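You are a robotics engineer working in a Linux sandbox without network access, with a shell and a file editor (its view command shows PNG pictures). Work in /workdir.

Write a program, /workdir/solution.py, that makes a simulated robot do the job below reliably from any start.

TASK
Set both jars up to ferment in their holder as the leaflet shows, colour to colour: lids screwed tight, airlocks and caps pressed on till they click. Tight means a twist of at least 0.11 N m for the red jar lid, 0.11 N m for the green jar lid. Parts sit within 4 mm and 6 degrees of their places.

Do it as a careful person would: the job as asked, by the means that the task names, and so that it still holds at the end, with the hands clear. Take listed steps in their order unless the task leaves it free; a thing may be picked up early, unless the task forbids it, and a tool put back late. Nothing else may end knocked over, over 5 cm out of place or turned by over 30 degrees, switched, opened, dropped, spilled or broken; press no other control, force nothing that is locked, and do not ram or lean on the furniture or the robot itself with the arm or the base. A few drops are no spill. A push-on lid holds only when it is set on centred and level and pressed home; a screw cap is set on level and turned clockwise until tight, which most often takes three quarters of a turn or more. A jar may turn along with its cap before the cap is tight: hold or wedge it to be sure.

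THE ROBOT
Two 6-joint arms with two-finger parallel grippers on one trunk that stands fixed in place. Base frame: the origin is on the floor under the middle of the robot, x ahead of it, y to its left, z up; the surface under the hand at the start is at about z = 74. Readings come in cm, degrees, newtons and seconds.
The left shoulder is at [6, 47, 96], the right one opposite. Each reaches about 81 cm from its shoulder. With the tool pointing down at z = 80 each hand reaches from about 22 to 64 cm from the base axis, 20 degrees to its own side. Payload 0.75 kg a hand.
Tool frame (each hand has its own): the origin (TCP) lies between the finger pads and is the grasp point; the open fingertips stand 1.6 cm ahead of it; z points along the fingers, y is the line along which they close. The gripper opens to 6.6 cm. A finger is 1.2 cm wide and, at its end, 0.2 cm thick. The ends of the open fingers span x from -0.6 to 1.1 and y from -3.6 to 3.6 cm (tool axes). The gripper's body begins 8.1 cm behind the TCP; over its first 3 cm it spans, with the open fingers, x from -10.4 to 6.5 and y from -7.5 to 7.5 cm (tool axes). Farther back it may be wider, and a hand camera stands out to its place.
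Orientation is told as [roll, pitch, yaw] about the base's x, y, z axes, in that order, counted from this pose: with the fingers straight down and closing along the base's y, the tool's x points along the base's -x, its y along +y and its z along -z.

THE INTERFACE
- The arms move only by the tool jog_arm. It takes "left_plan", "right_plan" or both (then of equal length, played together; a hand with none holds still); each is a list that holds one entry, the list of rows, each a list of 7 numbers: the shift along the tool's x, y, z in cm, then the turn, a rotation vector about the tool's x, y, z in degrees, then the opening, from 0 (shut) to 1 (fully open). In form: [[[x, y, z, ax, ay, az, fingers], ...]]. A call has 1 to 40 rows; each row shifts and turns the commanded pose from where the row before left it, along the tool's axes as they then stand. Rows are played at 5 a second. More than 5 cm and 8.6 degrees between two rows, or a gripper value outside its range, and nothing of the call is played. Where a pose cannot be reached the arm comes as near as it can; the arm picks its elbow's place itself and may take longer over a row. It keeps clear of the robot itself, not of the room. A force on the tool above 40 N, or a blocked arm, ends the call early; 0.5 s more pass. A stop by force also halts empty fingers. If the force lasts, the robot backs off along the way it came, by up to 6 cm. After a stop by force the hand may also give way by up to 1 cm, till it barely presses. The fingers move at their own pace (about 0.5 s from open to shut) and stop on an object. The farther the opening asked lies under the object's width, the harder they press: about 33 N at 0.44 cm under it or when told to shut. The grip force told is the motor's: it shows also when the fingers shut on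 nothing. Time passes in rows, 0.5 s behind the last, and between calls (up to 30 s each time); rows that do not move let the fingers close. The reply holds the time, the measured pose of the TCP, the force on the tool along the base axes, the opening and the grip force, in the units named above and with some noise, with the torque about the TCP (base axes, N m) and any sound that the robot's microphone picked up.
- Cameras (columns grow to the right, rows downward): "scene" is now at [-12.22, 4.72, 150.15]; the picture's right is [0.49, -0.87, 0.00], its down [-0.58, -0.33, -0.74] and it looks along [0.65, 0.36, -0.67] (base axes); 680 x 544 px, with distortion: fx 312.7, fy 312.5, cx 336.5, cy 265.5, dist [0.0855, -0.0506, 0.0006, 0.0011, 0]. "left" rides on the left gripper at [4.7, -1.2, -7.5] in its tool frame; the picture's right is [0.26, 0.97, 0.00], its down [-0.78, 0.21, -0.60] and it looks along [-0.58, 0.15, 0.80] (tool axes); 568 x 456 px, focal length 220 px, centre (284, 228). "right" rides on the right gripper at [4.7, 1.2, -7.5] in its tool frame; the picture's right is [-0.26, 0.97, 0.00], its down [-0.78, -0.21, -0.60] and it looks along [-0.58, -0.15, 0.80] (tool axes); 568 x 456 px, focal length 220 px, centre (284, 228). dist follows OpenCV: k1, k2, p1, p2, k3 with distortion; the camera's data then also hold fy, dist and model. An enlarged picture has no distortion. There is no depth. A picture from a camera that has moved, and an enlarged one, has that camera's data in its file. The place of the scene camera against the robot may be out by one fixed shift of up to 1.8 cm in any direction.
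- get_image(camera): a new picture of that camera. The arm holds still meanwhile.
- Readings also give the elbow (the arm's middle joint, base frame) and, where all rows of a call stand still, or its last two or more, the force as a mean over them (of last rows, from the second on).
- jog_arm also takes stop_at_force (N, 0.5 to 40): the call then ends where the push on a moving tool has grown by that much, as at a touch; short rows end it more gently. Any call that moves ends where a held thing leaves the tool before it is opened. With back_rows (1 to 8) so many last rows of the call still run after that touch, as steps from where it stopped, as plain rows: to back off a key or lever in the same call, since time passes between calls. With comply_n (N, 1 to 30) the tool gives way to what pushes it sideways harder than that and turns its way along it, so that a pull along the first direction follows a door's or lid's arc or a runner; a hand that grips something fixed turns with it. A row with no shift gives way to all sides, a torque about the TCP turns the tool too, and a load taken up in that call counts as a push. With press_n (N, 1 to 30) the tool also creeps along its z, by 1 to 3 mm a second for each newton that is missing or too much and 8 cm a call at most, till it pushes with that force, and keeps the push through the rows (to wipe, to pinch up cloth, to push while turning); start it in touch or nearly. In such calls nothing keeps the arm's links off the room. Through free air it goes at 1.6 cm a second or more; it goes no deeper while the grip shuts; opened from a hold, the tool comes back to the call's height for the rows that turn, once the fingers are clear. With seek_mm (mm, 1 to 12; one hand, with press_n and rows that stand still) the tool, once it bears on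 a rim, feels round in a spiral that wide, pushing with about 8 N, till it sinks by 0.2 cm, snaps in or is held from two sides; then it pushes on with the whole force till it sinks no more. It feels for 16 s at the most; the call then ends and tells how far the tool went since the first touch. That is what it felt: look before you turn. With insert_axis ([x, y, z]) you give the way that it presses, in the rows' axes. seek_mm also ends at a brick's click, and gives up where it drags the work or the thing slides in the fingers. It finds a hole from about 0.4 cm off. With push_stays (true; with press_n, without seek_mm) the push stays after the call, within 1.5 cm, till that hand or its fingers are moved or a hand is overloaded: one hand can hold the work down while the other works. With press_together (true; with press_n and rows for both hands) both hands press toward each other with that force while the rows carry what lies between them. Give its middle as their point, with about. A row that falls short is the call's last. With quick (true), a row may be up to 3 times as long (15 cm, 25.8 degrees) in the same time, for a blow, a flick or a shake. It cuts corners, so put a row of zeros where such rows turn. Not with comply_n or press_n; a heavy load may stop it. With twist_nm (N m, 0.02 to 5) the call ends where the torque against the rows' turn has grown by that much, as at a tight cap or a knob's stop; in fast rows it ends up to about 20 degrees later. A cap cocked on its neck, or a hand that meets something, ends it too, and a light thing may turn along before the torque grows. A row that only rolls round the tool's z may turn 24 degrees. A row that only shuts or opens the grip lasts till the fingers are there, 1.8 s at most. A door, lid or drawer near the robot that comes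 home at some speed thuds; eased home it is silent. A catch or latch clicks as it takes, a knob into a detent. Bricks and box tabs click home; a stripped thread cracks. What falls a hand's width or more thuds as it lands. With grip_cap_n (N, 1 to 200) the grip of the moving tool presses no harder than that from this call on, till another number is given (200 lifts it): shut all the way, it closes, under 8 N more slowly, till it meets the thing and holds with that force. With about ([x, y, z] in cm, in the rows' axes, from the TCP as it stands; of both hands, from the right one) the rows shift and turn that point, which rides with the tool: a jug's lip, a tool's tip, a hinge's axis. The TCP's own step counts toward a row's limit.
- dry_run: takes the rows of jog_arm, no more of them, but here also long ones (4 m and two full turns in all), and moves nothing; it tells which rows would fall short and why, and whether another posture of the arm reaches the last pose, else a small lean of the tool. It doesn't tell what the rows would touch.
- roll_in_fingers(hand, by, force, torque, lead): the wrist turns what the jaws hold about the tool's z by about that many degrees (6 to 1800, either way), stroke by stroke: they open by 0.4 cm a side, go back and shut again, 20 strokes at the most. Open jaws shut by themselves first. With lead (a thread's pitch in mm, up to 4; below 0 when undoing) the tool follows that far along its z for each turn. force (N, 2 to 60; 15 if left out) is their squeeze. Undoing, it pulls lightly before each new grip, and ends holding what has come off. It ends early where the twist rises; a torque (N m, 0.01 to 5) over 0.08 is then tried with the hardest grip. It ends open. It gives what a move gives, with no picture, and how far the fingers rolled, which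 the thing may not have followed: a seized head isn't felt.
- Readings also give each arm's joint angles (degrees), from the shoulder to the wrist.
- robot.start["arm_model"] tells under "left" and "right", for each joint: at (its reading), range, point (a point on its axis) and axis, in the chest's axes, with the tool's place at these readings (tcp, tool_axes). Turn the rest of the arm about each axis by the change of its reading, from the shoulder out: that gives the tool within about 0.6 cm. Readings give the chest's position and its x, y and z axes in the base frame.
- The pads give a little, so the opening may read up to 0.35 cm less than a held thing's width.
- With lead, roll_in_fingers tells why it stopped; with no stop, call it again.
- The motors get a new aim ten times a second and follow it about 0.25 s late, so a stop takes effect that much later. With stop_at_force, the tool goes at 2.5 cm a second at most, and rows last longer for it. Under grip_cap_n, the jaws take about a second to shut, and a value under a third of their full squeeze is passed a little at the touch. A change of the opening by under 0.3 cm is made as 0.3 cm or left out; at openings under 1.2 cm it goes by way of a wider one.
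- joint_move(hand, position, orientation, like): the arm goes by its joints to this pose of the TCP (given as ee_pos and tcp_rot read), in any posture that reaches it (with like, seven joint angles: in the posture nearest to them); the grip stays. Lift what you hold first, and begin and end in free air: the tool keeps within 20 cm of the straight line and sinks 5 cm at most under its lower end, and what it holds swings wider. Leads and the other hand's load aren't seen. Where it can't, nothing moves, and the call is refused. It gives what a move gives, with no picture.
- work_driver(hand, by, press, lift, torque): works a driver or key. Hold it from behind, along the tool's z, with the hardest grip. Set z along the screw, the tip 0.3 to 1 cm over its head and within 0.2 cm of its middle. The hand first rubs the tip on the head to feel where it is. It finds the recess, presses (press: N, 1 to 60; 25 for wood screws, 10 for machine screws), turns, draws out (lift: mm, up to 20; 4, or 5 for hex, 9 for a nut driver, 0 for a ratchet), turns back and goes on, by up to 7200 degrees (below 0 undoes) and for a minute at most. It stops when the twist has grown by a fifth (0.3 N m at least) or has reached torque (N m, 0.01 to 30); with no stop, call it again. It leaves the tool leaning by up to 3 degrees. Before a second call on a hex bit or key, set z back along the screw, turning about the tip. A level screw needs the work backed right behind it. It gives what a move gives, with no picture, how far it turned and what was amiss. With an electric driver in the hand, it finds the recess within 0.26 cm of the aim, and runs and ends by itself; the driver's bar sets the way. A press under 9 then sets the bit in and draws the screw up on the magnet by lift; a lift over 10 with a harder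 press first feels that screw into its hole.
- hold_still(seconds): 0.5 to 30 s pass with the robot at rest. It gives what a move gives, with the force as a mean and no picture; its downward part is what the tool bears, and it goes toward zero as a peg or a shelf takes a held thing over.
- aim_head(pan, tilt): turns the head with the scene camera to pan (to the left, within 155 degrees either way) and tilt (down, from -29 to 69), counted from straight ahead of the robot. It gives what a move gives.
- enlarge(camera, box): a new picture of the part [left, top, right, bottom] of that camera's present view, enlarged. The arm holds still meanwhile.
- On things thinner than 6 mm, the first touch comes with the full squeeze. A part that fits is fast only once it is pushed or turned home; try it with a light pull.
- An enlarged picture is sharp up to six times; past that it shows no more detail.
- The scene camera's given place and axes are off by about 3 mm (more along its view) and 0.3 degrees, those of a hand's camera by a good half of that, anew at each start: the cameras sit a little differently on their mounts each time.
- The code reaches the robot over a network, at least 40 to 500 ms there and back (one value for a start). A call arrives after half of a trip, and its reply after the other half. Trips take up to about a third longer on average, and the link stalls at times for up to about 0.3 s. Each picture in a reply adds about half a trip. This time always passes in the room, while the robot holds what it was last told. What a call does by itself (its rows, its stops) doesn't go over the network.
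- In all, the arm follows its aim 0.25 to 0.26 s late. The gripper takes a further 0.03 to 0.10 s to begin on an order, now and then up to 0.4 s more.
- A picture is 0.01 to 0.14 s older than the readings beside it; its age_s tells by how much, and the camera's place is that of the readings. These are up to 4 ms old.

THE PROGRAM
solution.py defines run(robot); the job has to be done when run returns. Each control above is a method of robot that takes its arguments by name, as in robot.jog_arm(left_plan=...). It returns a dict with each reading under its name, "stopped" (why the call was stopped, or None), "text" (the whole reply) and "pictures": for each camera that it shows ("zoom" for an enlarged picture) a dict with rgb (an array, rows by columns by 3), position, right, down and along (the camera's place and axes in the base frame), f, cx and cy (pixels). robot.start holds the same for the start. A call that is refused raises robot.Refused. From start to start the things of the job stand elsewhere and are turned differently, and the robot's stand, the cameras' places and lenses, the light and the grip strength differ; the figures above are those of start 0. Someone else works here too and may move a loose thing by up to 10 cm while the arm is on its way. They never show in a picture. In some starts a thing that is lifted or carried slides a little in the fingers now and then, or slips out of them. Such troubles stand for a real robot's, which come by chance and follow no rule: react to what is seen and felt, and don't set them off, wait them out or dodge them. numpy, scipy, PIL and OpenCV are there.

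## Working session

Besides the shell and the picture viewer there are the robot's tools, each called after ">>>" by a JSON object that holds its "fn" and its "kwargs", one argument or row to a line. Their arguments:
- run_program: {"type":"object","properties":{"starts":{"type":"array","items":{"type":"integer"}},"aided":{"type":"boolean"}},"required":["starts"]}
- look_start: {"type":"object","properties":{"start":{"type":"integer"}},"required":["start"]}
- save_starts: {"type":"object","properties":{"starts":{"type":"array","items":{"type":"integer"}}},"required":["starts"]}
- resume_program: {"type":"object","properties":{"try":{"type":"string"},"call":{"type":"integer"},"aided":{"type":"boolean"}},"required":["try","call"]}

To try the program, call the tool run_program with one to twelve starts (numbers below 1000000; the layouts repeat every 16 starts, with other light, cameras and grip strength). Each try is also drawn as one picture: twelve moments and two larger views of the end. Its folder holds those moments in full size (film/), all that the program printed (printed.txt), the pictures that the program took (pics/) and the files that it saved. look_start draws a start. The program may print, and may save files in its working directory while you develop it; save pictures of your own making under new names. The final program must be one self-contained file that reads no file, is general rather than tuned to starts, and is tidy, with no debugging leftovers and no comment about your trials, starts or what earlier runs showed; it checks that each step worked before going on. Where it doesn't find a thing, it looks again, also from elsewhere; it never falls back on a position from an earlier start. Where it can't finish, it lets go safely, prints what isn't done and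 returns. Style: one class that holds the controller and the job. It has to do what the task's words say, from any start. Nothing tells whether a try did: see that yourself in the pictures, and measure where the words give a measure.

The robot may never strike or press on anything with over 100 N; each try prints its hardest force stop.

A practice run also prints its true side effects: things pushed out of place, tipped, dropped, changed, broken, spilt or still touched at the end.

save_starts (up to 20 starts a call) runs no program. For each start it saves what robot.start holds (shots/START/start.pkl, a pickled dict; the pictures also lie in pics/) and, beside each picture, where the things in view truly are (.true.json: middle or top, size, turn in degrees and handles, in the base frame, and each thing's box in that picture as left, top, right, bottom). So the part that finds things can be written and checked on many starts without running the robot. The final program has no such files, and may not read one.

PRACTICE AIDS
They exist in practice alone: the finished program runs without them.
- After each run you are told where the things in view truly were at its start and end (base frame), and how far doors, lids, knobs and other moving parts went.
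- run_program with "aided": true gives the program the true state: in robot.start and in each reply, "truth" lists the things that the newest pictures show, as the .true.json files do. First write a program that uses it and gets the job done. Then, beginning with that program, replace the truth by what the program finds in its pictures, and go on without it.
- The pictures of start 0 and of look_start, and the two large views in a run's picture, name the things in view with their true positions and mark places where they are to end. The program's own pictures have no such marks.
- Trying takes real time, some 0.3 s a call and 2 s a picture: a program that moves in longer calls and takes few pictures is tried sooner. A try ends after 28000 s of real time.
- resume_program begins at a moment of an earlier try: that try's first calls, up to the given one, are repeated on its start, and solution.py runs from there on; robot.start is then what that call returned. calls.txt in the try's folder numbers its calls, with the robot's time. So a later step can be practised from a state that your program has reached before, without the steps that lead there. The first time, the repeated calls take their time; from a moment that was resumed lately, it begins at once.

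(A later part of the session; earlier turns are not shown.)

View /workdir/runs/049_start113/film.png

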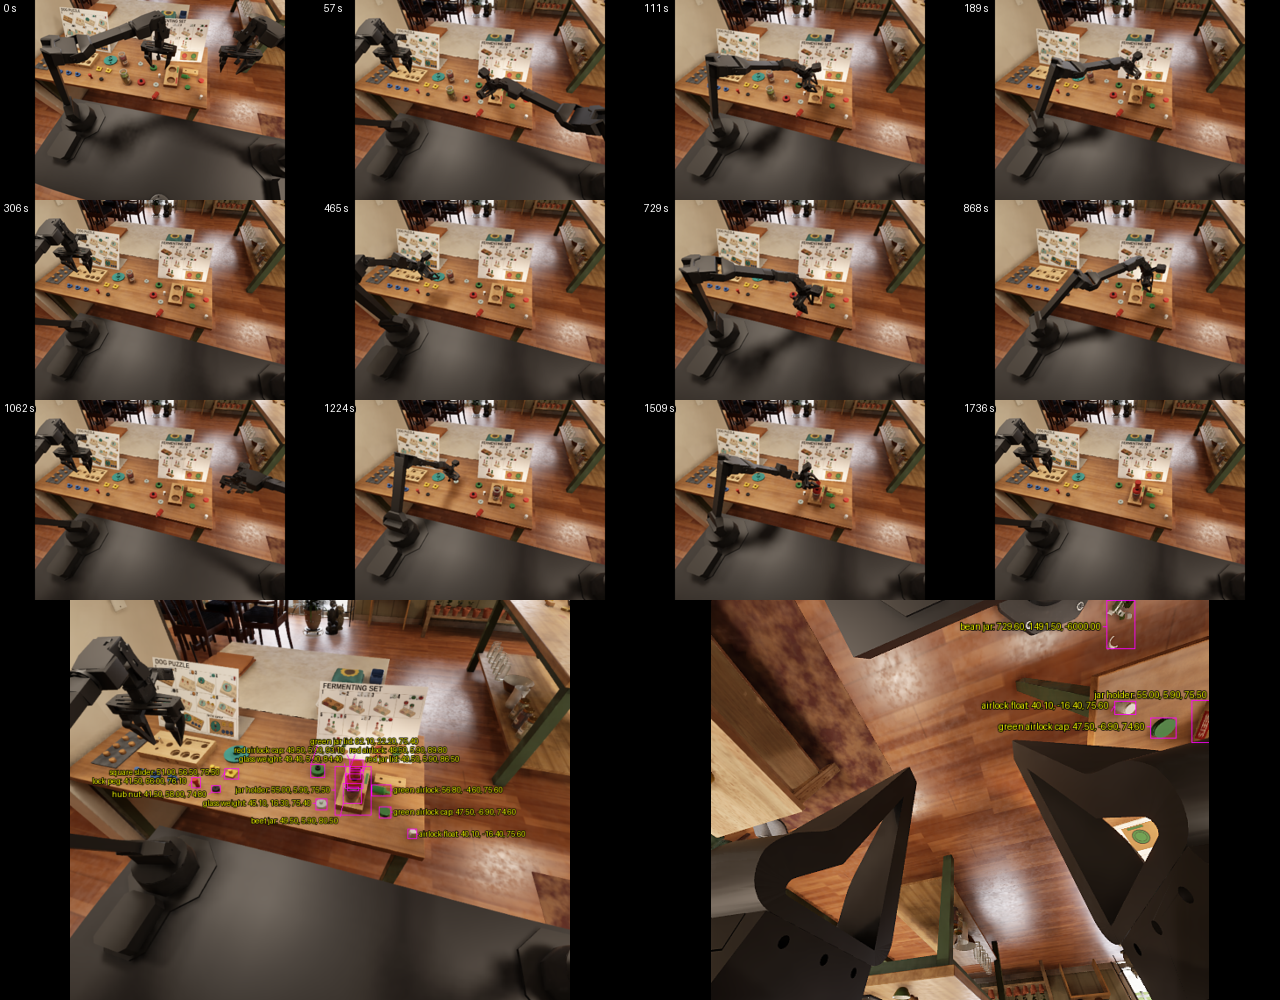

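```bash
cd /workdir; sed -n 60,80p runs/049_start113/calls.txt | cut -c1-400; cat dev/poses.py | head -40; cat dev/src/f_job.py
```

```text
60 136.0 s jog_arm
61 137.0 s hold_still
62 137.1 s enlarge
63 142.8 s jog_arm
64 151.4 s jog_arm
65 152.4 s hold_still
66 152.5 s enlarge
67 155.0 s jog_arm
68 157.1 s jog_arm
69 158.1 s jog_arm
70 159.8 s jog_arm
71 160.9 s hold_still
72 160.9 s enlarge
73 163.7 s jog_arm
74 164.5 s joint_move
75 165.6 s jog_arm
76 167.4 s jog_arm
77 174.4 s jog_arm
78 175.5 s aim_head
79 175.5 s get_image
80 175.6 s enlarge
# usage: poses.py RUN:CALL ... -> the best fit in each of the views of the inspection that ended at that call
from fits import *
ims=[]
for a in sys.argv[1:]:
    run,n=a.split(':'); n=int(n); F=[d for d in load(run) if d['type']=='fit' and d['n']==n and d['tries']==[1500]]
    cams={}
    for d in F: cams.setdefault(tuple(d['cam']['q']),[]).append(d)
    for k,D in enumerate(cams.values()):
        d=dict(max(D,key=lambda d:d['quality'])); d['pic']-=len(cams)-1-k; v=view_of(run,d)
        ims.append(label(overlay(v,d['out']),f"{run[-2:]}:{n} {d['things'][0].kind} q{d['quality']:.2f} p{pitch_of(d['out'][0]):.0f}"))
show(ims,6)
# ---------------------------------------------------------------- the controller and the job

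TIGHT = 0.11
WAIST_PLAY = 0.2
RUN_UP = np.array([0.4, 1.0, 1.5])
NUDGES = [0.0, 0.0, -0.07, 0.07, 0.0, -0.13, 0.13]
CLICKING = ("airlock", "cap")
FINGERTIP = np.array([0.85, 0.0, 1.6])
RIM_OPENING = 2.8
ATTEMPTS = 8


class Fermenter:
    """Drives the arms through the leaflet's steps; a step that goes wrong raises RuntimeError and is tried anew."""

    def __init__(self, robot):
        self.robot, self.reading = robot, robot.start
        self.troubles = RuntimeError, ValueError, cv2.error, robot.Refused
        self.arms = {name: Record(name=name, aim=None, command=None, side=1, bias=np.zeros((2, 6)), balks=[],
                                  opening=FULL_OPENING, held=None, hold=None,
                                  lens=None, gains=None, errors=np.zeros(15), sightings=[]) for name in SHOULDER}
        self.left = self.arms["left"]
        self.world, self.holder, self.loose, self.stacks = None, None, [], {colour: [] for colour in FILLING}
        self.step, self.done, self.clicked, self.troubled = None, [], False, True

    # ---- moving

    def take_over(self, arm):
        """Makes the arm's command the pose in which it stands."""
        arm.aim = self.joints(arm)
        arm.command = p, R = forward(arm.name, arm.aim)[:2]
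        if arm.lens is None:
            arm.lens = camera_of(self.robot.start["pictures"][arm.name])
            arm.lens.eye, arm.lens.axes = (arm.lens.eye - p) @ R, arm.lens.axes @ R
        with suppress(self.robot.Refused):
            self.reading = self.robot.joint_move(hand=arm.name, position=self.reading[arm.name + "_ee_pos"],
                                                 orientation=self.reading[arm.name + "_tcp_rot"])

    def joints(self, arm):
        R = Rotation.from_euler("xyz", self.reading[arm.name + "_tcp_rot"], degrees=True).as_matrix() @ TOOL_DOWN
        return inverse(arm.name, np.array(self.reading[arm.name + "_ee_pos"]), R)

    def pose(self, arm):
        return pose_of(arm, self.joints(arm))

    def command(self, arm, aims):
        """Plays rows that take the arm's command through these joint angles."""
        rows, grip = [], 0.0 if arm.held else arm.opening / FULL_OPENING
        for aim in aims:
            step = step_to(arm, aim)
            for q in between(arm.aim, aim, int(max(np.linalg.norm(step[:3]) / 4.5, np.linalg.norm(step[3:]) / 8)) + 1):
                (p, R), row = arm.command, np.round(step_to(arm, q), 2)
                arm.aim, arm.command = q, (p + R @ row[:3], R @ rotation(*row[3:]))
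                rows.append([*row.tolist(), grip])
        for first in range(0, len(rows), 40):
            self.reading = self.robot.jog_arm(**{arm.name + "_plan": [rows[first:first + 40]]})
            self.clicked |= "snap" in self.reading["text"] or "click" in self.reading["text"]
            short = [told for name, told in self.reading.items() if "out of reach" in name]
            if short:
                arm.balks.append(self.joints(arm))
            if short or self.reading["stopped"]:
                reason = self.reading["stopped"] or short[0]
                self.take_over(arm)
                raise RuntimeError(f"the {arm.name} arm was stopped: {reason}")
        if arm.held and not self.grips(arm):
            raise RuntimeError(f"the {name_of(arm.held)} is not between the fingers")

    def grips(self, arm):
        return abs(self.reading[arm.name + "_opening"] - arm.hold.width) < 0.5

    def move(self, arm, path, push=0.0, learn=0.0):
        """Takes the joints along the path, allowing for their friction and for a downward push of the tool.

        With learn, that share of the error at the end goes into the model of the friction.
        """
        start = last = self.joints(arm)
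        push -= weight_of(arm.held)
        way, aims = np.zeros(6), []
        for q in path:
            turning = abs(q - last) > 0.04
            way, last = np.where(turning, np.sign(q - last), way), np.where(turning, q, last)
            aims += [at - lag(arm, at, way) + yielding(arm, at, push) for at in ([q] if aims else [start, q])]
        self.command(arm, aims + aims[-1:])
        reached = self.joints(arm)
        error = np.clip(reached - path[-1], -0.6, 0.6) * ((reached - start) * way > 0.3)
        arm.bias += learn * error * [way > 0, way < 0]

    def slide(self, arm, p, R, step=1.0, **options):
        """Moves the tool along a straight line."""
        p0, R0 = self.pose(arm)
        turn = rotvec(R @ R0.T)
        shares = between(0, 1, int(max(np.linalg.norm(p - p0) / step, np.linalg.norm(turn) / 4)) + 1)
        self.move(arm, [joints_for(arm, p0 + (p - p0) * s, rotation(*turn * s) @ R0) for s in shares], **options)

    def shift(self, arm, offset, **options):
        p, R = self.pose(arm)
        self.slide(arm, p + offset, R, **options)

    def creep(self, arm, offset):
        """Shifts the tool a little, as nearly by offset as can be done without turning shoulder or elbow back.

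        The arm follows small shifts smoothly but small turns only in jerks, and a joint that turns back sticks.
        """
        p, R, _ = forward(arm.name, arm.aim)
        J = wrist_motion(arm.name, arm.aim)
        waist, _, elbow = np.linalg.solve(J, offset)
        if waist * arm.side < -0.05:
            arm.side, waist = -arm.side, waist / 2 - WAIST_PLAY * arm.side
        elbow = np.clip(elbow, 0.0, offset[2] / J[2, 2])
        shift = J @ [arm.side * max(waist * arm.side, 0.0), (offset[2] - J[2, 2] * elbow) / J[2, 1], elbow]
        self.command(arm, [inverse(arm.name, p + share * shift, R) for share in (0.5, 1, 1)])

    def swing_through(self, arm, corners):
        """Moves from corner to corner by the joints, easing in and out."""
        path = []
        for a, b in zip(corners, corners[1:]):
            if abs(b - a).max() > 0.1:
                count = int(np.linalg.norm((b - a) * [1, 1, 1, 0.4, 0.5, 0.4]) / (2.5 if arm.held else 3.5)) + 2
                path += [a + (b - a) * np.sin(angle) ** 2 for angle in between(0, np.pi / 2, count)]
        self.move(arm, path + corners[-1:], learn=0.3)

    def travel(self, arm, goal, touching=()):
        """Moves round what is on the map; after a trouble, high enough for a jar that may stand anywhere."""
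        room = 1.5 if arm.held else 3.5
        floor = (TABLE + 16 + (arm.held is not None and height(arm.held))) * self.troubled
        self.swing_through(arm, plan_route(arm, self.world, self.joints(arm), goal, touching, room, floor))

    def park(self, arm):
        start, place = self.joints(arm), PARKED[arm.name]
        goal = inverse(arm.name, place, tool_axes(bearing(place - SHOULDER[arm.name]), 25 * (arm.held is not None)))
        if abs(goal - start).max() < 3:
            return
        if self.world:
            self.travel(arm, goal)
        else:
            self.swing_through(arm, [start, start - [0, 6, 0, 0, 0, 0], goal])

    def set_fingers(self, arm, opening):
        arm.held, arm.opening = None, opening
        self.command(arm, [arm.aim])

    # ---- seeing

    def table_picture(self):
        """The mosaic of the table from the head camera, the arms being out of its way."""
        for arm in self.arms.values():
            self.park(arm)
        self.reading = self.robot.aim_head(pan=15, tilt=50)
        camera = camera_of(self.robot.get_image(camera="scene")["pictures"]["scene"])
        replies = [self.robot.enlarge(camera="scene", box=box) for box in tile_boxes(camera)]
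        return mosaic([camera_of(reply["pictures"]["zoom"]) for reply in replies])

    def survey(self):
        """Maps the table: the holder with what is in it, the loose parts, and what else is in the way."""
        absent = sum(self.stacks.values(), [arm.held for arm in self.arms.values() if arm.held])
        wanted = [(kind, own_colour(kind, colour)) for kind in PARTS for colour in FILLING]
        for thing in absent:
            wanted.remove((thing.kind, thing.colour))
        table = read_table(self.table_picture(), wanted, self.loose, self.world, self.stacked)
        self.loose = [thing for thing in table.things if thing.kind in PARTS]
        self.holder, self.stacks = table.holder, self.stacked(table.holder)
        table.things = sum(self.stacks.values(), [table.holder] + table.things)
        self.world = table
        note("loose", [name_of(thing) for thing in self.loose])

    def stacked(self, holder):
        """The parts that are in place, as they stand if the holder is here."""
        return {colour: [moved(thing, (mouth_of(holder, colour) - stack[0].p) * [1, 1, 0]) for thing in stack]
                for colour, stack in self.stacks.items()}

    def forget(self, part):
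        """Takes a part off the map."""
        for things in (self.world.things, self.loose, *self.stacks.values()):
            things[:] = [thing for thing in things if thing is not part]

    def look(self, arm, points=None):
        """A view from the hand camera, enlarged round the points, with the fingers taken out."""
        self.reading = self.robot.hold_still(seconds=0.5)
        q = self.joints(arm)
        camera = hand_camera(arm, q)
        box = [0, 0, *map(int, camera.size)] if points is None else frame_round(camera, points)
        picture = self.robot.enlarge(camera=arm.name, box=box)["pictures"]["zoom"]
        told = camera_of(picture)
        camera.f, camera.centre, camera.size, camera.q = told.f, told.centre, told.size, q
        view = make_view(camera, picture["rgb"], white_balance(picture["rgb"]) if arm.gains is None else arm.gains)
        p, R = pose_of(arm, q)
        fingers = [hull_mask(view, finger_points(self.reading[arm.name + "_opening"], side) @ R.T + p, int(view.f / 40))
                   for side in (-1, 1)]
        grey = np.ptp(view.image, axis=2) < 14 + 0.12 * view.image.max(2)
        dark = cv2.morphologyEx(((view.image.max(2) < 85) & grey).astype(np.uint8), cv2.MORPH_OPEN, np.ones((3, 3)))
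        hide(view, cv2.dilate(dark * (fingers[0] | fingers[1]), np.ones((7, 7))) > 0)
        return view

    def calibrate(self, arm):
        """Learns how far the arm truly is from its readings, by looking at the mapped things from all sides."""
        gains = []
        for q in viewpoints(arm, self.world, np.array([middle(thing) for thing in self.world.things]), 8):
            self.travel(arm, q)
            view = self.look(arm)
            gains.append(white_balance(view.rgb))
            near = [thing for thing in self.world.things
                    if np.linalg.norm(thing.p - view.eye) < 45 and in_frame(view, middle(thing)[None], 0)[0]]
            doubt = 1 / (1 + len(arm.sightings)) ** 0.7
            spread = doubt * np.array([1.5, 1.5, 1.5, 4, 4, 4])
            result = fit(view, near, spread, view.eye, tries=[int(9000 * doubt)] * 2)
            if result.quality > 0.5:
                points = np.vstack([outline(thing, view.eye)[0][::6] for thing in near])
                seen = (points - view.eye) @ result.turn.T + view.eye + result.shift
                arm.sightings.append((view.q, points[shows(view, seen)], project(view, seen[shows(view, seen)])))
                arm.errors = solve_errors(arm)
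        arm.gains = np.median(gains, axis=0)
        if len(arm.sightings) < 4:
            arm.errors, arm.sightings = np.zeros(15), []
            raise RuntimeError(f"the {arm.name} hand's camera does not see what the head saw")

    def use(self, arm):
        """Makes an arm ready for work, the other being out of its way."""
        for other in self.arms.values():
            if other is not arm:
                self.park(other)
        if not arm.sightings:
            self.calibrate(arm)

    def scout(self, kind, colour):
        """Looks all over the table, with one hand camera after the other, for a part that the head does not see."""
        places = np.array([(x, y, TABLE) for x in range(26, 70, 10) for y in range(-20, 56, 10)])
        for arm in self.arms.values():
            self.use(arm)
            for q in viewpoints(arm, self.world, places, 8):
                self.travel(arm, q)
                view = self.look(arm)
                result = spot_from_hand(view, self.world, kind, colour)
                if result.quality > 0.62:
                    self.loose.append(result.thing)
                    self.world.things.append(result.thing)
                    return [result.thing]
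        raise RuntimeError(f"no {name_of(Record(kind=kind, colour=colour))} is to be seen")

    def find(self, arm, thing):
        """Looks closely at a thing that should rest in view and puts its place right; returns the correction."""
        view = self.look(arm, surroundings(thing, 1.5))
        result = fit(view, [thing], np.array([0.5, 0.5, 0.15, 0, 0, 4 * is_lying(thing)]), middle(thing))
        if result.quality < 0.55:
            self.forget(thing)
            raise RuntimeError(f"the {name_of(thing)} is not where it was")
        thing.p, thing.R = result.thing.p, result.thing.R
        return np.linalg.norm(result.shift)

    def inspect(self, part):
        """Looks at a part from several sides, to tell which way up it has come to rest."""
        arm, views = self.arms["left" if part.p[1] > 0 else "right"], []
        self.use(arm)
        for q in viewpoints(arm, self.world, middle(part)[None], 3):
            self.travel(arm, q)
            views.append(self.look(arm, surroundings(part, 2.5)))
        if views:
            result = find_pose(views, part)
            note("pose", "q%.2f" % result.quality, "pitch %.0f" % pitch_of(result.thing), middle(result.thing))
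            if result.quality < 0.62:
                self.forget(part)
                self.world.mirages.append(part)
                raise RuntimeError(f"the {name_of(part)} is not where it seemed to be")
            part.p, part.R = result.thing.p, result.thing.R
< truncated lines 296-462 >
...- self.holder.p) < 25 and not has_fallen(part)]
        for part in [part for part in near if part.kind != "jar"]:
            stacks = [stack_up_to(self.holder, colour, part.kind) for colour in FILLING]
            gone = list(PARTS)[:list(PARTS).index(part.kind)]
            later = with_things(self.world, sum(stacks, [t for t in self.world.things if t.kind not in gone]))
            hindrance = cheapest(ferry_grasps(self.arms, later, part)).cost
            note(name_of(part), "later costs %.1f" % hindrance)
            if hindrance > 8:
                grasps = ferry_grasps(self.arms, self.world, part)
                mouth = stacks[0][-1].p + PARTS[part.kind].seated * UP
                seatings = plan_seatings(self.left, later, part, mouth, stacks[0] + [self.holder])
                crowded = with_things(self.world, sum(stacks, self.world.things))
                plan = plan_ferry(crowded, part, grasps, partial(plan_direct, self.left, seatings[:2]))
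                if plan.cost < np.inf and plan.grasp.cost < hindrance - 3:
                    self.ferry(part, plan)

    def fetch(self):
        """Takes the step's part, by way of a handier place if need be, in a hold in which it can be seated."""
        arm, step, colour = self.left, self.step, own_colour(self.step.kind, self.step.colour)
        parts = [part for part in self.loose if (part.kind, part.colour) == (step.kind, colour)]
        parts = [part for part in parts if not has_fallen(part)] or parts or self.scout(step.kind, colour)
        for part in parts:
            if step.attempts > 1 or has_fallen(part):
                self.inspect(part)
            if has_fallen(part):
                self.set_upright(part)
        seatings = plan_seatings(arm, self.world, parts[0], self.mouth(), self.stack() + [self.holder], step.tried)
        if not seatings:
            raise RuntimeError(f"the arm cannot bring the {step.kind} to the {step.colour} jar")
        plan, part = min(((plan_direct(arm, seatings, self.world, part), part) for part in parts),
                         key=lambda option: option[0].cost)
        if plan.cost > seatings[0].cost + 7:
            grasps = ferry_grasps(self.arms, self.world, part)
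            detour = plan_ferry(self.world, part, grasps, partial(plan_direct, arm, seatings[:2]))
            if detour.cost < plan.cost:
                self.ferry(part, detour)
                plan, part = plan_direct(arm, seatings, self.world, detour.spot), detour.spot
        if plan.cost == np.inf:
            raise RuntimeError(f"neither hand can get at the {name_of(part)}")
        note("tilt", plan.seating.hold.tilt, "cost %.1f" % plan.cost)
        step.seating = plan.seating
        self.pick(part, plan.grasp)

    # ---- seating

    def hover(self):
        """The pose that has the held part upright on its line over the mouth, both in sight of the hand camera."""
        over = make_thing(self.step.kind, None, self.mouth() + PARTS[self.step.kind].gap * (UP + self.step.slant))
        return grasp_pose(actual_hold(self.left), over, self.step.seating.turn)

    def run_up(self):
        """Brings the held part to its line, every big joint going the way in which it is to go on from there.

        The line slants so that shoulder and elbow can steer the part to either side of it without turning back.
        """
        arm, step = self.left, self.step
        q = joints_for(arm, *self.hover())
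        by_shoulder, by_elbow = descents(arm.name, q)
        slope = np.clip((by_shoulder + by_elbow) / 2, -0.22, 0.12)
        step.slant, step.across = -slope * heading(q[0]), heading(q[0] + 90)
        for _ in range(4):
            p, R = self.hover()
            self.slide(arm, p - 0.15 * step.across - wrist_motion(arm.name, q) @ RUN_UP, R)
            self.slide(arm, p - 0.15 * step.across, R, step=0.4, learn=0.4)
            self.measure()
            lean, miss, arm.side = np.degrees(span(self.pose(arm)[1] @ arm.held.R[:, 2])), self.miss(), 1
            steer = slope + miss @ heading(q[0]) / max(-miss[2] - 0.3, 0.3)
            note("miss", miss, "radial %.2f across %.2f" % (miss @ heading(q[0]), miss @ step.across), "lean %.1f" % lean, "steer %.2f in %.2f %.2f" % (steer, by_elbow, by_shoulder))
            if lean < 1.5 and span(miss) < 0.7 and miss[2] < -1 and by_elbow + 0.04 < steer < by_shoulder - 0.04:
                return

    def lower(self, depth):
        """Brings the held part down its line in small steps, to this depth or till it meets something."""
        play, behind, free = PARTS[self.step.kind].play, 0.0, self.reading["left_ft_force"][2]
        for _ in range(40):
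            miss = self.miss()
            drop = np.clip(depth - miss[2], 0, 0.15 if abs(miss[2]) < 0.5 else 0.3)
            at_rim, push = -0.15 < miss[2] < 0.45, self.reading["left_ft_force"][2] - free
            met = push > 4.5 or behind > 0.2 + 2 * play if at_rim else behind > (0.2 if push > 4.5 else 0.7)
            if abs(miss @ self.step.across) > 0.55 * play and -0.8 < miss[2] < -0.15:
                drop = 0.0
            elif drop < 0.07 or met or miss[2] > -0.15 and span(miss) > 0.35:
                return
            most = 0.12 if miss[2] < -0.15 else 0.06
            steer = np.clip(0.6 * miss, -most, most) - self.step.slant * np.clip(-miss[2], 0, drop)
            self.creep(self.left, np.r_[steer[:2], -drop])
            behind = max(0.0, behind + 0.85 * drop - (self.depth() - miss[2]))
            note("  sink" if depth > 0 else "  creep", self.miss(), "behind %.2f" % behind, self.reading["left_ft_force"])

    def line_up(self):
        """Brings the held part close over its mouth; tells whether it is well in line."""
        play = PARTS[self.step.kind].play
        self.run_up()
        for _ in range(4):
            self.lower(-0.45)
            self.measure(close=True)
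            miss = self.miss()
            across = miss @ self.step.across
            note("close miss", miss, "across %.2f" % across)
            if span(miss - across * self.step.across) > play + 0.05 or miss[2] > -0.15:
                return span(miss) < play
            if abs(across) < 0.7 * play and miss[2] > -0.8:
                return True
        return False

    def seat(self):
        """Puts the held part into its mouth, aiming a little differently each time that it catches on the rim."""
        arm, step, reach = self.left, self.step, PARTS[self.step.kind].reach
        p, R = self.hover()
        self.travel(arm, joints_for(arm, p + 1.5 * UP, R), self.stack() + [self.holder])
        step.tried.append(arm.hold.tilt)
        nudges = list(NUDGES)
        for _ in range(12):
            step.nudge, self.clicked = nudges[0] * heading(step.seating.turn), False
            if self.line_up():
                self.lower(reach)
                if self.depth() > max(reach - 0.3, 0.45):
                    return self.enter()
                nudges.append(nudges.pop(0))
            self.shift(arm, (max(self.depth(), 0) + 0.6) * UP, step=0.4)
        raise RuntimeError(f"the {name_of(arm.held)} does not go in")

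    def screw(self):
        """Turns the lid clockwise, stroke by stroke, pressing on it so that the jar stays put."""
        arm, step, (first, last) = self.left, self.step, self.step.seating.arc
        if not arm.held:
            self.take_hold(self.stack()[-1], Record(arm=arm, hold=step.seating.hold, turn=step.seating.turn, aside=0))
        hold, turn = actual_hold(arm), step.seating.turn
        foot = self.mouth() + (step.nudge - self.miss()) * [1, 1, 0] - PARTS["lid"].reach * UP

        def arc(start, end):
            lid = make_thing("lid", None, foot - min(step.turned / 900, 0.6) * UP)
            turns = between(start, end, int(abs(end - start) / 6) + 1)
            return [joints_for(arm, *grasp_pose(hold, lid, at)) for at in turns]

        for _ in range(int(1200 / (first - last)) + 1):
            self.move(arm, arc(turn, last), push=np.interp(step.turned, [400, 430, 700, 900], [5, 12, 12, 15]))
            twist = self.reading["left_torque"][2]
            step.twists += [twist] * int(step.turned < 300)
            step.turned += turn - last
            note("turned %.0f depth %.2f" % (step.turned, self.depth()), self.reading["left_torque"], self.reading["left_ft_force"], self.reading["left_opening"])
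            margin = np.interp(step.turned, [650, 950], [2.0, 1.3])
            step.tight = step.turned > 590 and twist - np.median(step.twists) > margin * TIGHT
            if step.tight:
                return
            self.let_go(arm, FULL_OPENING)
            self.move(arm, arc(last, first))
            arm.held, turn = hold.held, first
            self.command(arm, [arm.aim])
        raise RuntimeError(f"the {step.colour} lid does not come tight")

    def press(self, most, give):
        """Pushes straight down, harder and harder, until there is a click or the tool has sunk by give."""
        arm, (start, R) = self.left, self.pose(self.left)
        aim = start
        for push in np.arange(3, most + 1, 2.5):
            p = self.pose(arm)[0]
            if self.clicked or start[2] - p[2] > give or self.reading["left_ft_force"][2] > 35:
                return
            aim = np.r_[(aim + 0.6 * (start - p))[:2], p[2] - 0.1]
            self.slide(arm, aim, R, push=push)
            note("push", push, self.pose(arm)[0] - start, self.reading["left_ft_force"])

    def look_from_above(self):
        """Takes the empty hand over the part put in last and checks it; returns the pose that touches its top."""
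        arm, part = self.left, self.stack()[-1]
        top = point_on(part, height(part))
        seatings = plan_seatings(arm, self.world, make_thing("cap", None, top), top, self.stack() + [self.holder])
        if not seatings:
            raise RuntimeError(f"the arm cannot get over the {name_of(part)}")
        R = tool_axes(seatings[0].turn, seatings[0].hold.tilt)
        self.set_fingers(arm, FULL_OPENING)
        self.travel(arm, joints_for(arm, top - R @ FINGERTIP + stand_off("cap", R), R))
        return point_on(self.check(), height(part)) - R @ FINGERTIP, R

    def press_from_above(self):
        """Presses the part home with a fingertip on either side of its top: harder than a grip on it can."""
        arm, (p, R) = self.left, self.look_from_above()
        self.set_fingers(arm, RIM_OPENING)
        self.slide(arm, p + 1.2 * UP, R, learn=0.5)
        self.slide(arm, p + 0.2 * UP, R, step=0.3)
        note("press error", self.pose(arm)[0] - p)
        self.press(26, 1.3)
        self.let_go(arm, RIM_OPENING)
        self.shift(arm, 1.2 * UP)
        self.set_fingers(arm, FULL_OPENING)
        self.slide(arm, p + stand_off("cap", R), R)

    def withdraw(self):
        """Lets go of the part that is in, and draws back to where the hand camera sees it."""
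        arm, kind = self.left, PARTS[self.step.kind]
        self.let_go(arm, min(kind.width + kind.release, FULL_OPENING))
        self.shift(arm, 2.5 * UP, step=0.6)
        self.set_fingers(arm, FULL_OPENING)
        self.shift(arm, stand_off(self.step.kind, self.pose(arm)[1]) - 1.5 * UP)

    # ---- the job

    def install(self):
        """Does what is left to do of the step."""
        arm, step = self.left, self.step
        step.attempts += 1
        if step.seating and not self.is_in() and self.is_lost():
            part = self.enter()
            try:
                self.look_from_above()
            except RuntimeError:
                self.forget(part)
        if not self.is_in():
            self.fetch()
            self.seat()
        if step.kind == "lid" and not step.tight:
            self.screw()
        if arm.held:
            if step.kind in CLICKING:
                self.press(18, PARTS[step.kind].seated - self.depth() + 0.2)
            self.withdraw()
        if step.kind in CLICKING and not self.clicked:
            self.press_from_above()
        self.check()
        if step.kind in CLICKING and not self.clicked:
            raise RuntimeError(f"the {step.colour} {step.kind} does not click")
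        self.done.append((step.kind, step.colour))

    def free_hands(self):
        """Opens the fingers that have lost their part, or that hold one which is in."""
        for arm in self.arms.values():
            if arm.held and arm is self.left and self.step and self.is_in():
                self.withdraw()
            elif arm.held and not self.grips(arm):
                self.set_fingers(arm, arm.hold.opening)
                self.shift(arm, 3 * UP)

    def empty_hands(self):
        """Sets down on the table what the hands still hold."""
        for arm in self.arms.values():
            if arm.held:
                plan = plan_release(arm, self.world, actual_hold(arm))
                if plan.cost == np.inf:
                    raise RuntimeError(f"there is no room for the {name_of(arm.held)}")
                self.put_down(plan)

    def prepare(self):
        with suppress(RuntimeError):
            self.use(self.arms["right"])
        self.use(self.left)
        self.clear_ahead()

    def stand_clear(self):
        self.empty_hands()
        for arm in self.arms.values():
            self.park(arm)

    def persist(self, action):
        """Tries an action, with a new map and empty hands after each trouble; tells whether it got done."""
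        for _ in range(ATTEMPTS):
            try:
                if self.troubled:
                    self.survey()
                    self.troubled = False
                    self.empty_hands()
                action()
                return True
            except self.troubles as trouble:
                print("Trouble:", trouble)
                note("TROUBLE", trouble, "" if type(trouble) is RuntimeError else traceback.format_exc())
                self.troubled = True
                with suppress(*self.troubles):
                    self.free_hands()
        return False

    def accomplish(self, kind, colour):
        """Does one step of the leaflet for one jar; tells whether it got done."""
        self.step = Record(kind=kind, colour=colour, seating=None, nudge=0.0, slant=0.0, tried=[], attempts=0)
        return self.persist(self.install)

    def run(self):
        for arm in self.arms.values():
            self.take_over(arm)
        if self.persist(self.prepare):
            colours = sorted(FILLING, key=lambda colour: -span(mouth_of(self.holder, colour) - SHOULDER["left"]))
            for kind in PARTS:
                colours = [colour for colour in colours if self.accomplish(kind, colour)]
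        if not self.persist(self.stand_clear):
            with suppress(*self.troubles):
                self.stand_clear()
        undone = [f"{kind} ({colour})" for kind in PARTS for colour in FILLING if (kind, colour) not in self.done]
        print("Not done: " + ", ".join(undone) if undone else "Both jars are set up.")


def run(robot):
    Fermenter(robot).run()
```

```bash
cd /workdir; sed -n 296,462p dev/src/f_job.py
```

```text
        if result.quality > 0.48:
            for thing in self.stack() or [base]:
                thing.p = thing.p + start + result.shift
        elif not close:
            raise RuntimeError(f"the {name_of(base)} is not where it was")

    def check(self):
        """Makes sure that the part put in last is there; returns it as seen."""
        part = self.stack()[-1]
        view = self.look(self.left, surroundings(part, 2.5))
        result = fit(view, [part], np.array([0.3, 0.3, 0.3, 3, 3, 0]), middle(part))
        if result.quality < (0.37 if part.kind == "float" else 0.55) or result.shift[2] > 0.8:
            self.forget(part)
            raise RuntimeError(f"the {name_of(part)} is not in its place")
        return result.thing

    # ---- the step in hand

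    def stack(self):
        return self.stacks[self.step.colour]

    def base(self):
        """The thing whose mouth takes the part."""
        return next(thing for thing in [self.holder] + self.stack() if thing.kind == PARTS[self.step.kind].base)

    def mouth(self):
        return mouth_of(self.base(), self.step.colour)

    def miss(self):
        """The way from the held part's foot sideways to the line that it is to come down, and up to the mouth."""
        p, R = self.pose(self.left)
        way = self.mouth() + self.step.nudge - p - R @ self.left.held.p
        return way + self.step.slant * max(-way[2], 0)

    def depth(self):
        return self.miss()[2]

    def is_in(self):
        return any(thing.kind == self.step.kind for thing in self.stack())

    def is_lost(self):
        """Whether the map lacks a part such as the step needs."""
        colour = own_colour(self.step.kind, self.step.colour)
        return sum((t.kind, t.colour) == (self.step.kind, colour) for t in self.world.things) < (1 if colour else 2)

    def enter(self):
        """Maps the step's part as being in its place."""
        kind, colour = self.step.kind, self.step.colour
        part = make_thing(kind, own_colour(kind, colour), self.mouth() - PARTS[kind].seated * UP)
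        self.stack().append(part)
        self.world.things.append(part)
        self.step.turned, self.step.twists, self.step.tight = 0.0, [], False
        return part

    # ---- fetching

    def take_hold(self, part, grasp):
        arm = grasp.arm
        self.set_fingers(arm, grasp.hold.opening)
        p, R = aim_at(grasp, part)
        back = stand_off(part.kind, R)
        self.travel(arm, joints_for(arm, p + back, R))
        if self.find(arm, part) > 0.6:
            self.slide(arm, aim_at(grasp, part)[0] + back, R)
            self.find(arm, part)
        p, R = aim_at(grasp, part)
        self.slide(arm, p + 0.3 * back, R, learn=0.5)
        self.slide(arm, p, R, step=0.4, learn=0.3)
        note("grasp error", self.pose(arm)[0] - p, "force", self.reading[arm.name + "_ft_force"])
        p, R = self.pose(arm)
        arm.held, arm.hold = moved(part, -p @ R, R.T), grasp.hold
        arm.held.p[1] = 0.0
        self.command(arm, [arm.aim])
        note("width", self.reading[arm.name + "_opening"])

    def pick(self, part, grasp):
        """Lifts a part off the table; a jar that slides through the fingers is put back before it falls."""
        arm = grasp.arm
        self.use(arm)
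        self.take_hold(part, grasp)
        self.forget(part)
        self.draw_in(arm, part)
        self.shift(arm, 3 * UP)
        if part.kind == "jar" and not has_fallen(part) and self.regard(arm) > 1.5:
            self.put_down(Record(release=grasp, spot=part))
            raise RuntimeError(f"the {name_of(part)} slid in the fingers")

    def draw_in(self, arm, part):
        """Slides a held part nearer over the table if it is too heavy to be lifted so far out."""
        q = self.joints(arm)
        excess = loads(arm.name, q, weight_of(part))[0] - MOST_HEAVE
        if excess > 0:
            ways = [-(2 + 5.5 * excess) * heading(q[0] + angle) / heading(angle)[0] for angle in (0, -20, 20, -40, 40)]
            rooms = [room_to(self.world, part.p + UP + np.outer([0.5, 1], way)) for way in ways]
            way = ways[np.minimum(rooms, radius(part) + 1).argmax()]
            self.shift(arm, way, step=0.4)
            part.p = part.p + way

    def put_down(self, plan):
        """Sets the held part on the table at the plan's spot."""
        arm, spot = plan.release.arm, plan.spot
        p, R = grasp_pose(actual_hold(arm), spot, plan.release.turn)
        self.travel(arm, joints_for(arm, p + 2.5 * UP, R))
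        if self.regard(arm):
            p, R = grasp_pose(actual_hold(arm), spot, plan.release.turn)
        self.slide(arm, p - 0.1 * UP, R, step=0.4)
        self.let_go(arm, arm.hold.opening)
        if round(pitch_of(spot)) in SLANTS[1:]:
            spot = resting(spot.kind, spot.colour, middle(spot))
        self.loose.append(spot)
        self.world.things.append(spot)
        self.shift(arm, stand_off(spot.kind, R))
        self.find(arm, spot)

    def let_go(self, arm, opening):
        with suppress(RuntimeError):
            self.move(arm, [self.joints(arm)])
        self.set_fingers(arm, opening)

    def ferry(self, part, plan):
        self.pick(part, plan.grasp)
        self.put_down(plan)

    def set_upright(self, part):
        """Turns a fallen part over; how it then lies has to be seen anew."""
        plan = plan_righting(self.arms, self.world, part)
        if plan.cost == np.inf:
            raise RuntimeError(f"neither hand can set the {name_of(part)} upright")
        note("righting", plan.grasp.arm.name, plan.grasp.hold.tilt, "cost %.1f" % plan.cost, "pitch %.0f" % pitch_of(plan.spot), plan.spot.p)
        self.ferry(part, plan)
        raise RuntimeError(f"the {name_of(part)} had fallen over")

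    def clear_ahead(self):
        """Moves those parts out of the holder's way that no hand could take once it is being filled."""
        near = [part for part in self.loose if span(part.p - self.holder.p) < 25 and not has_fallen(part)]
        for part in [part for part in near if part.kind != "jar"]:
            stacks = [stack_up_to(self.holder, colour, part.kind) for colour in FILLING]
            gone = list(PARTS)[:list(PARTS).index(part.kind)]
            later = with_things(self.world, sum(stacks, [t for t in self.world.things if t.kind not in gone]))
            hindrance = cheapest(ferry_grasps(self.arms, later, part)).cost
            note(name_of(part), "later costs %.1f" % hindrance)
            if hindrance > 8:
                grasps = ferry_grasps(self.arms, self.world, part)
                mouth = stacks[0][-1].p + PARTS[part.kind].seated * UP
                seatings = plan_seatings(self.left, later, part, mouth, stacks[0] + [self.holder])
                crowded = with_things(self.world, sum(stacks, self.world.things))
                plan = plan_ferry(crowded, part, grasps, partial(plan_direct, self.left, seatings[:2]))
                if plan.cost < np.inf and plan.grasp.cost < hindrance - 3:
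                    self.ferry(part, plan)

    def fetch(self):
        """Takes the step's part, by way of a handier place if need be, in a hold in which it can be seated."""
        arm, step, colour = self.left, self.step, own_colour(self.step.kind, self.step.colour)
        parts = [part for part in self.loose if (part.kind, part.colour) == (step.kind, colour)]
        parts = [part for part in parts if not has_fallen(part)] or parts or self.scout(step.kind, colour)
        for part in parts:
            if step.attempts > 1 or has_fallen(part):
                self.inspect(part)
            if has_fallen(part):
                self.set_upright(part)
        seatings = plan_seatings(arm, self.world, parts[0], self.mouth(), self.stack() + [self.holder], step.tried)
        if not seatings:
            raise RuntimeError(f"the arm cannot bring the {step.kind} to the {step.colour} jar")
        plan, part = min(((plan_direct(arm, seatings, self.world, part), part) for part in parts),
                         key=lambda option: option[0].cost)
        if plan.cost > seatings[0].cost + 7:
            grasps = ferry_grasps(self.arms, self.world, part)
```

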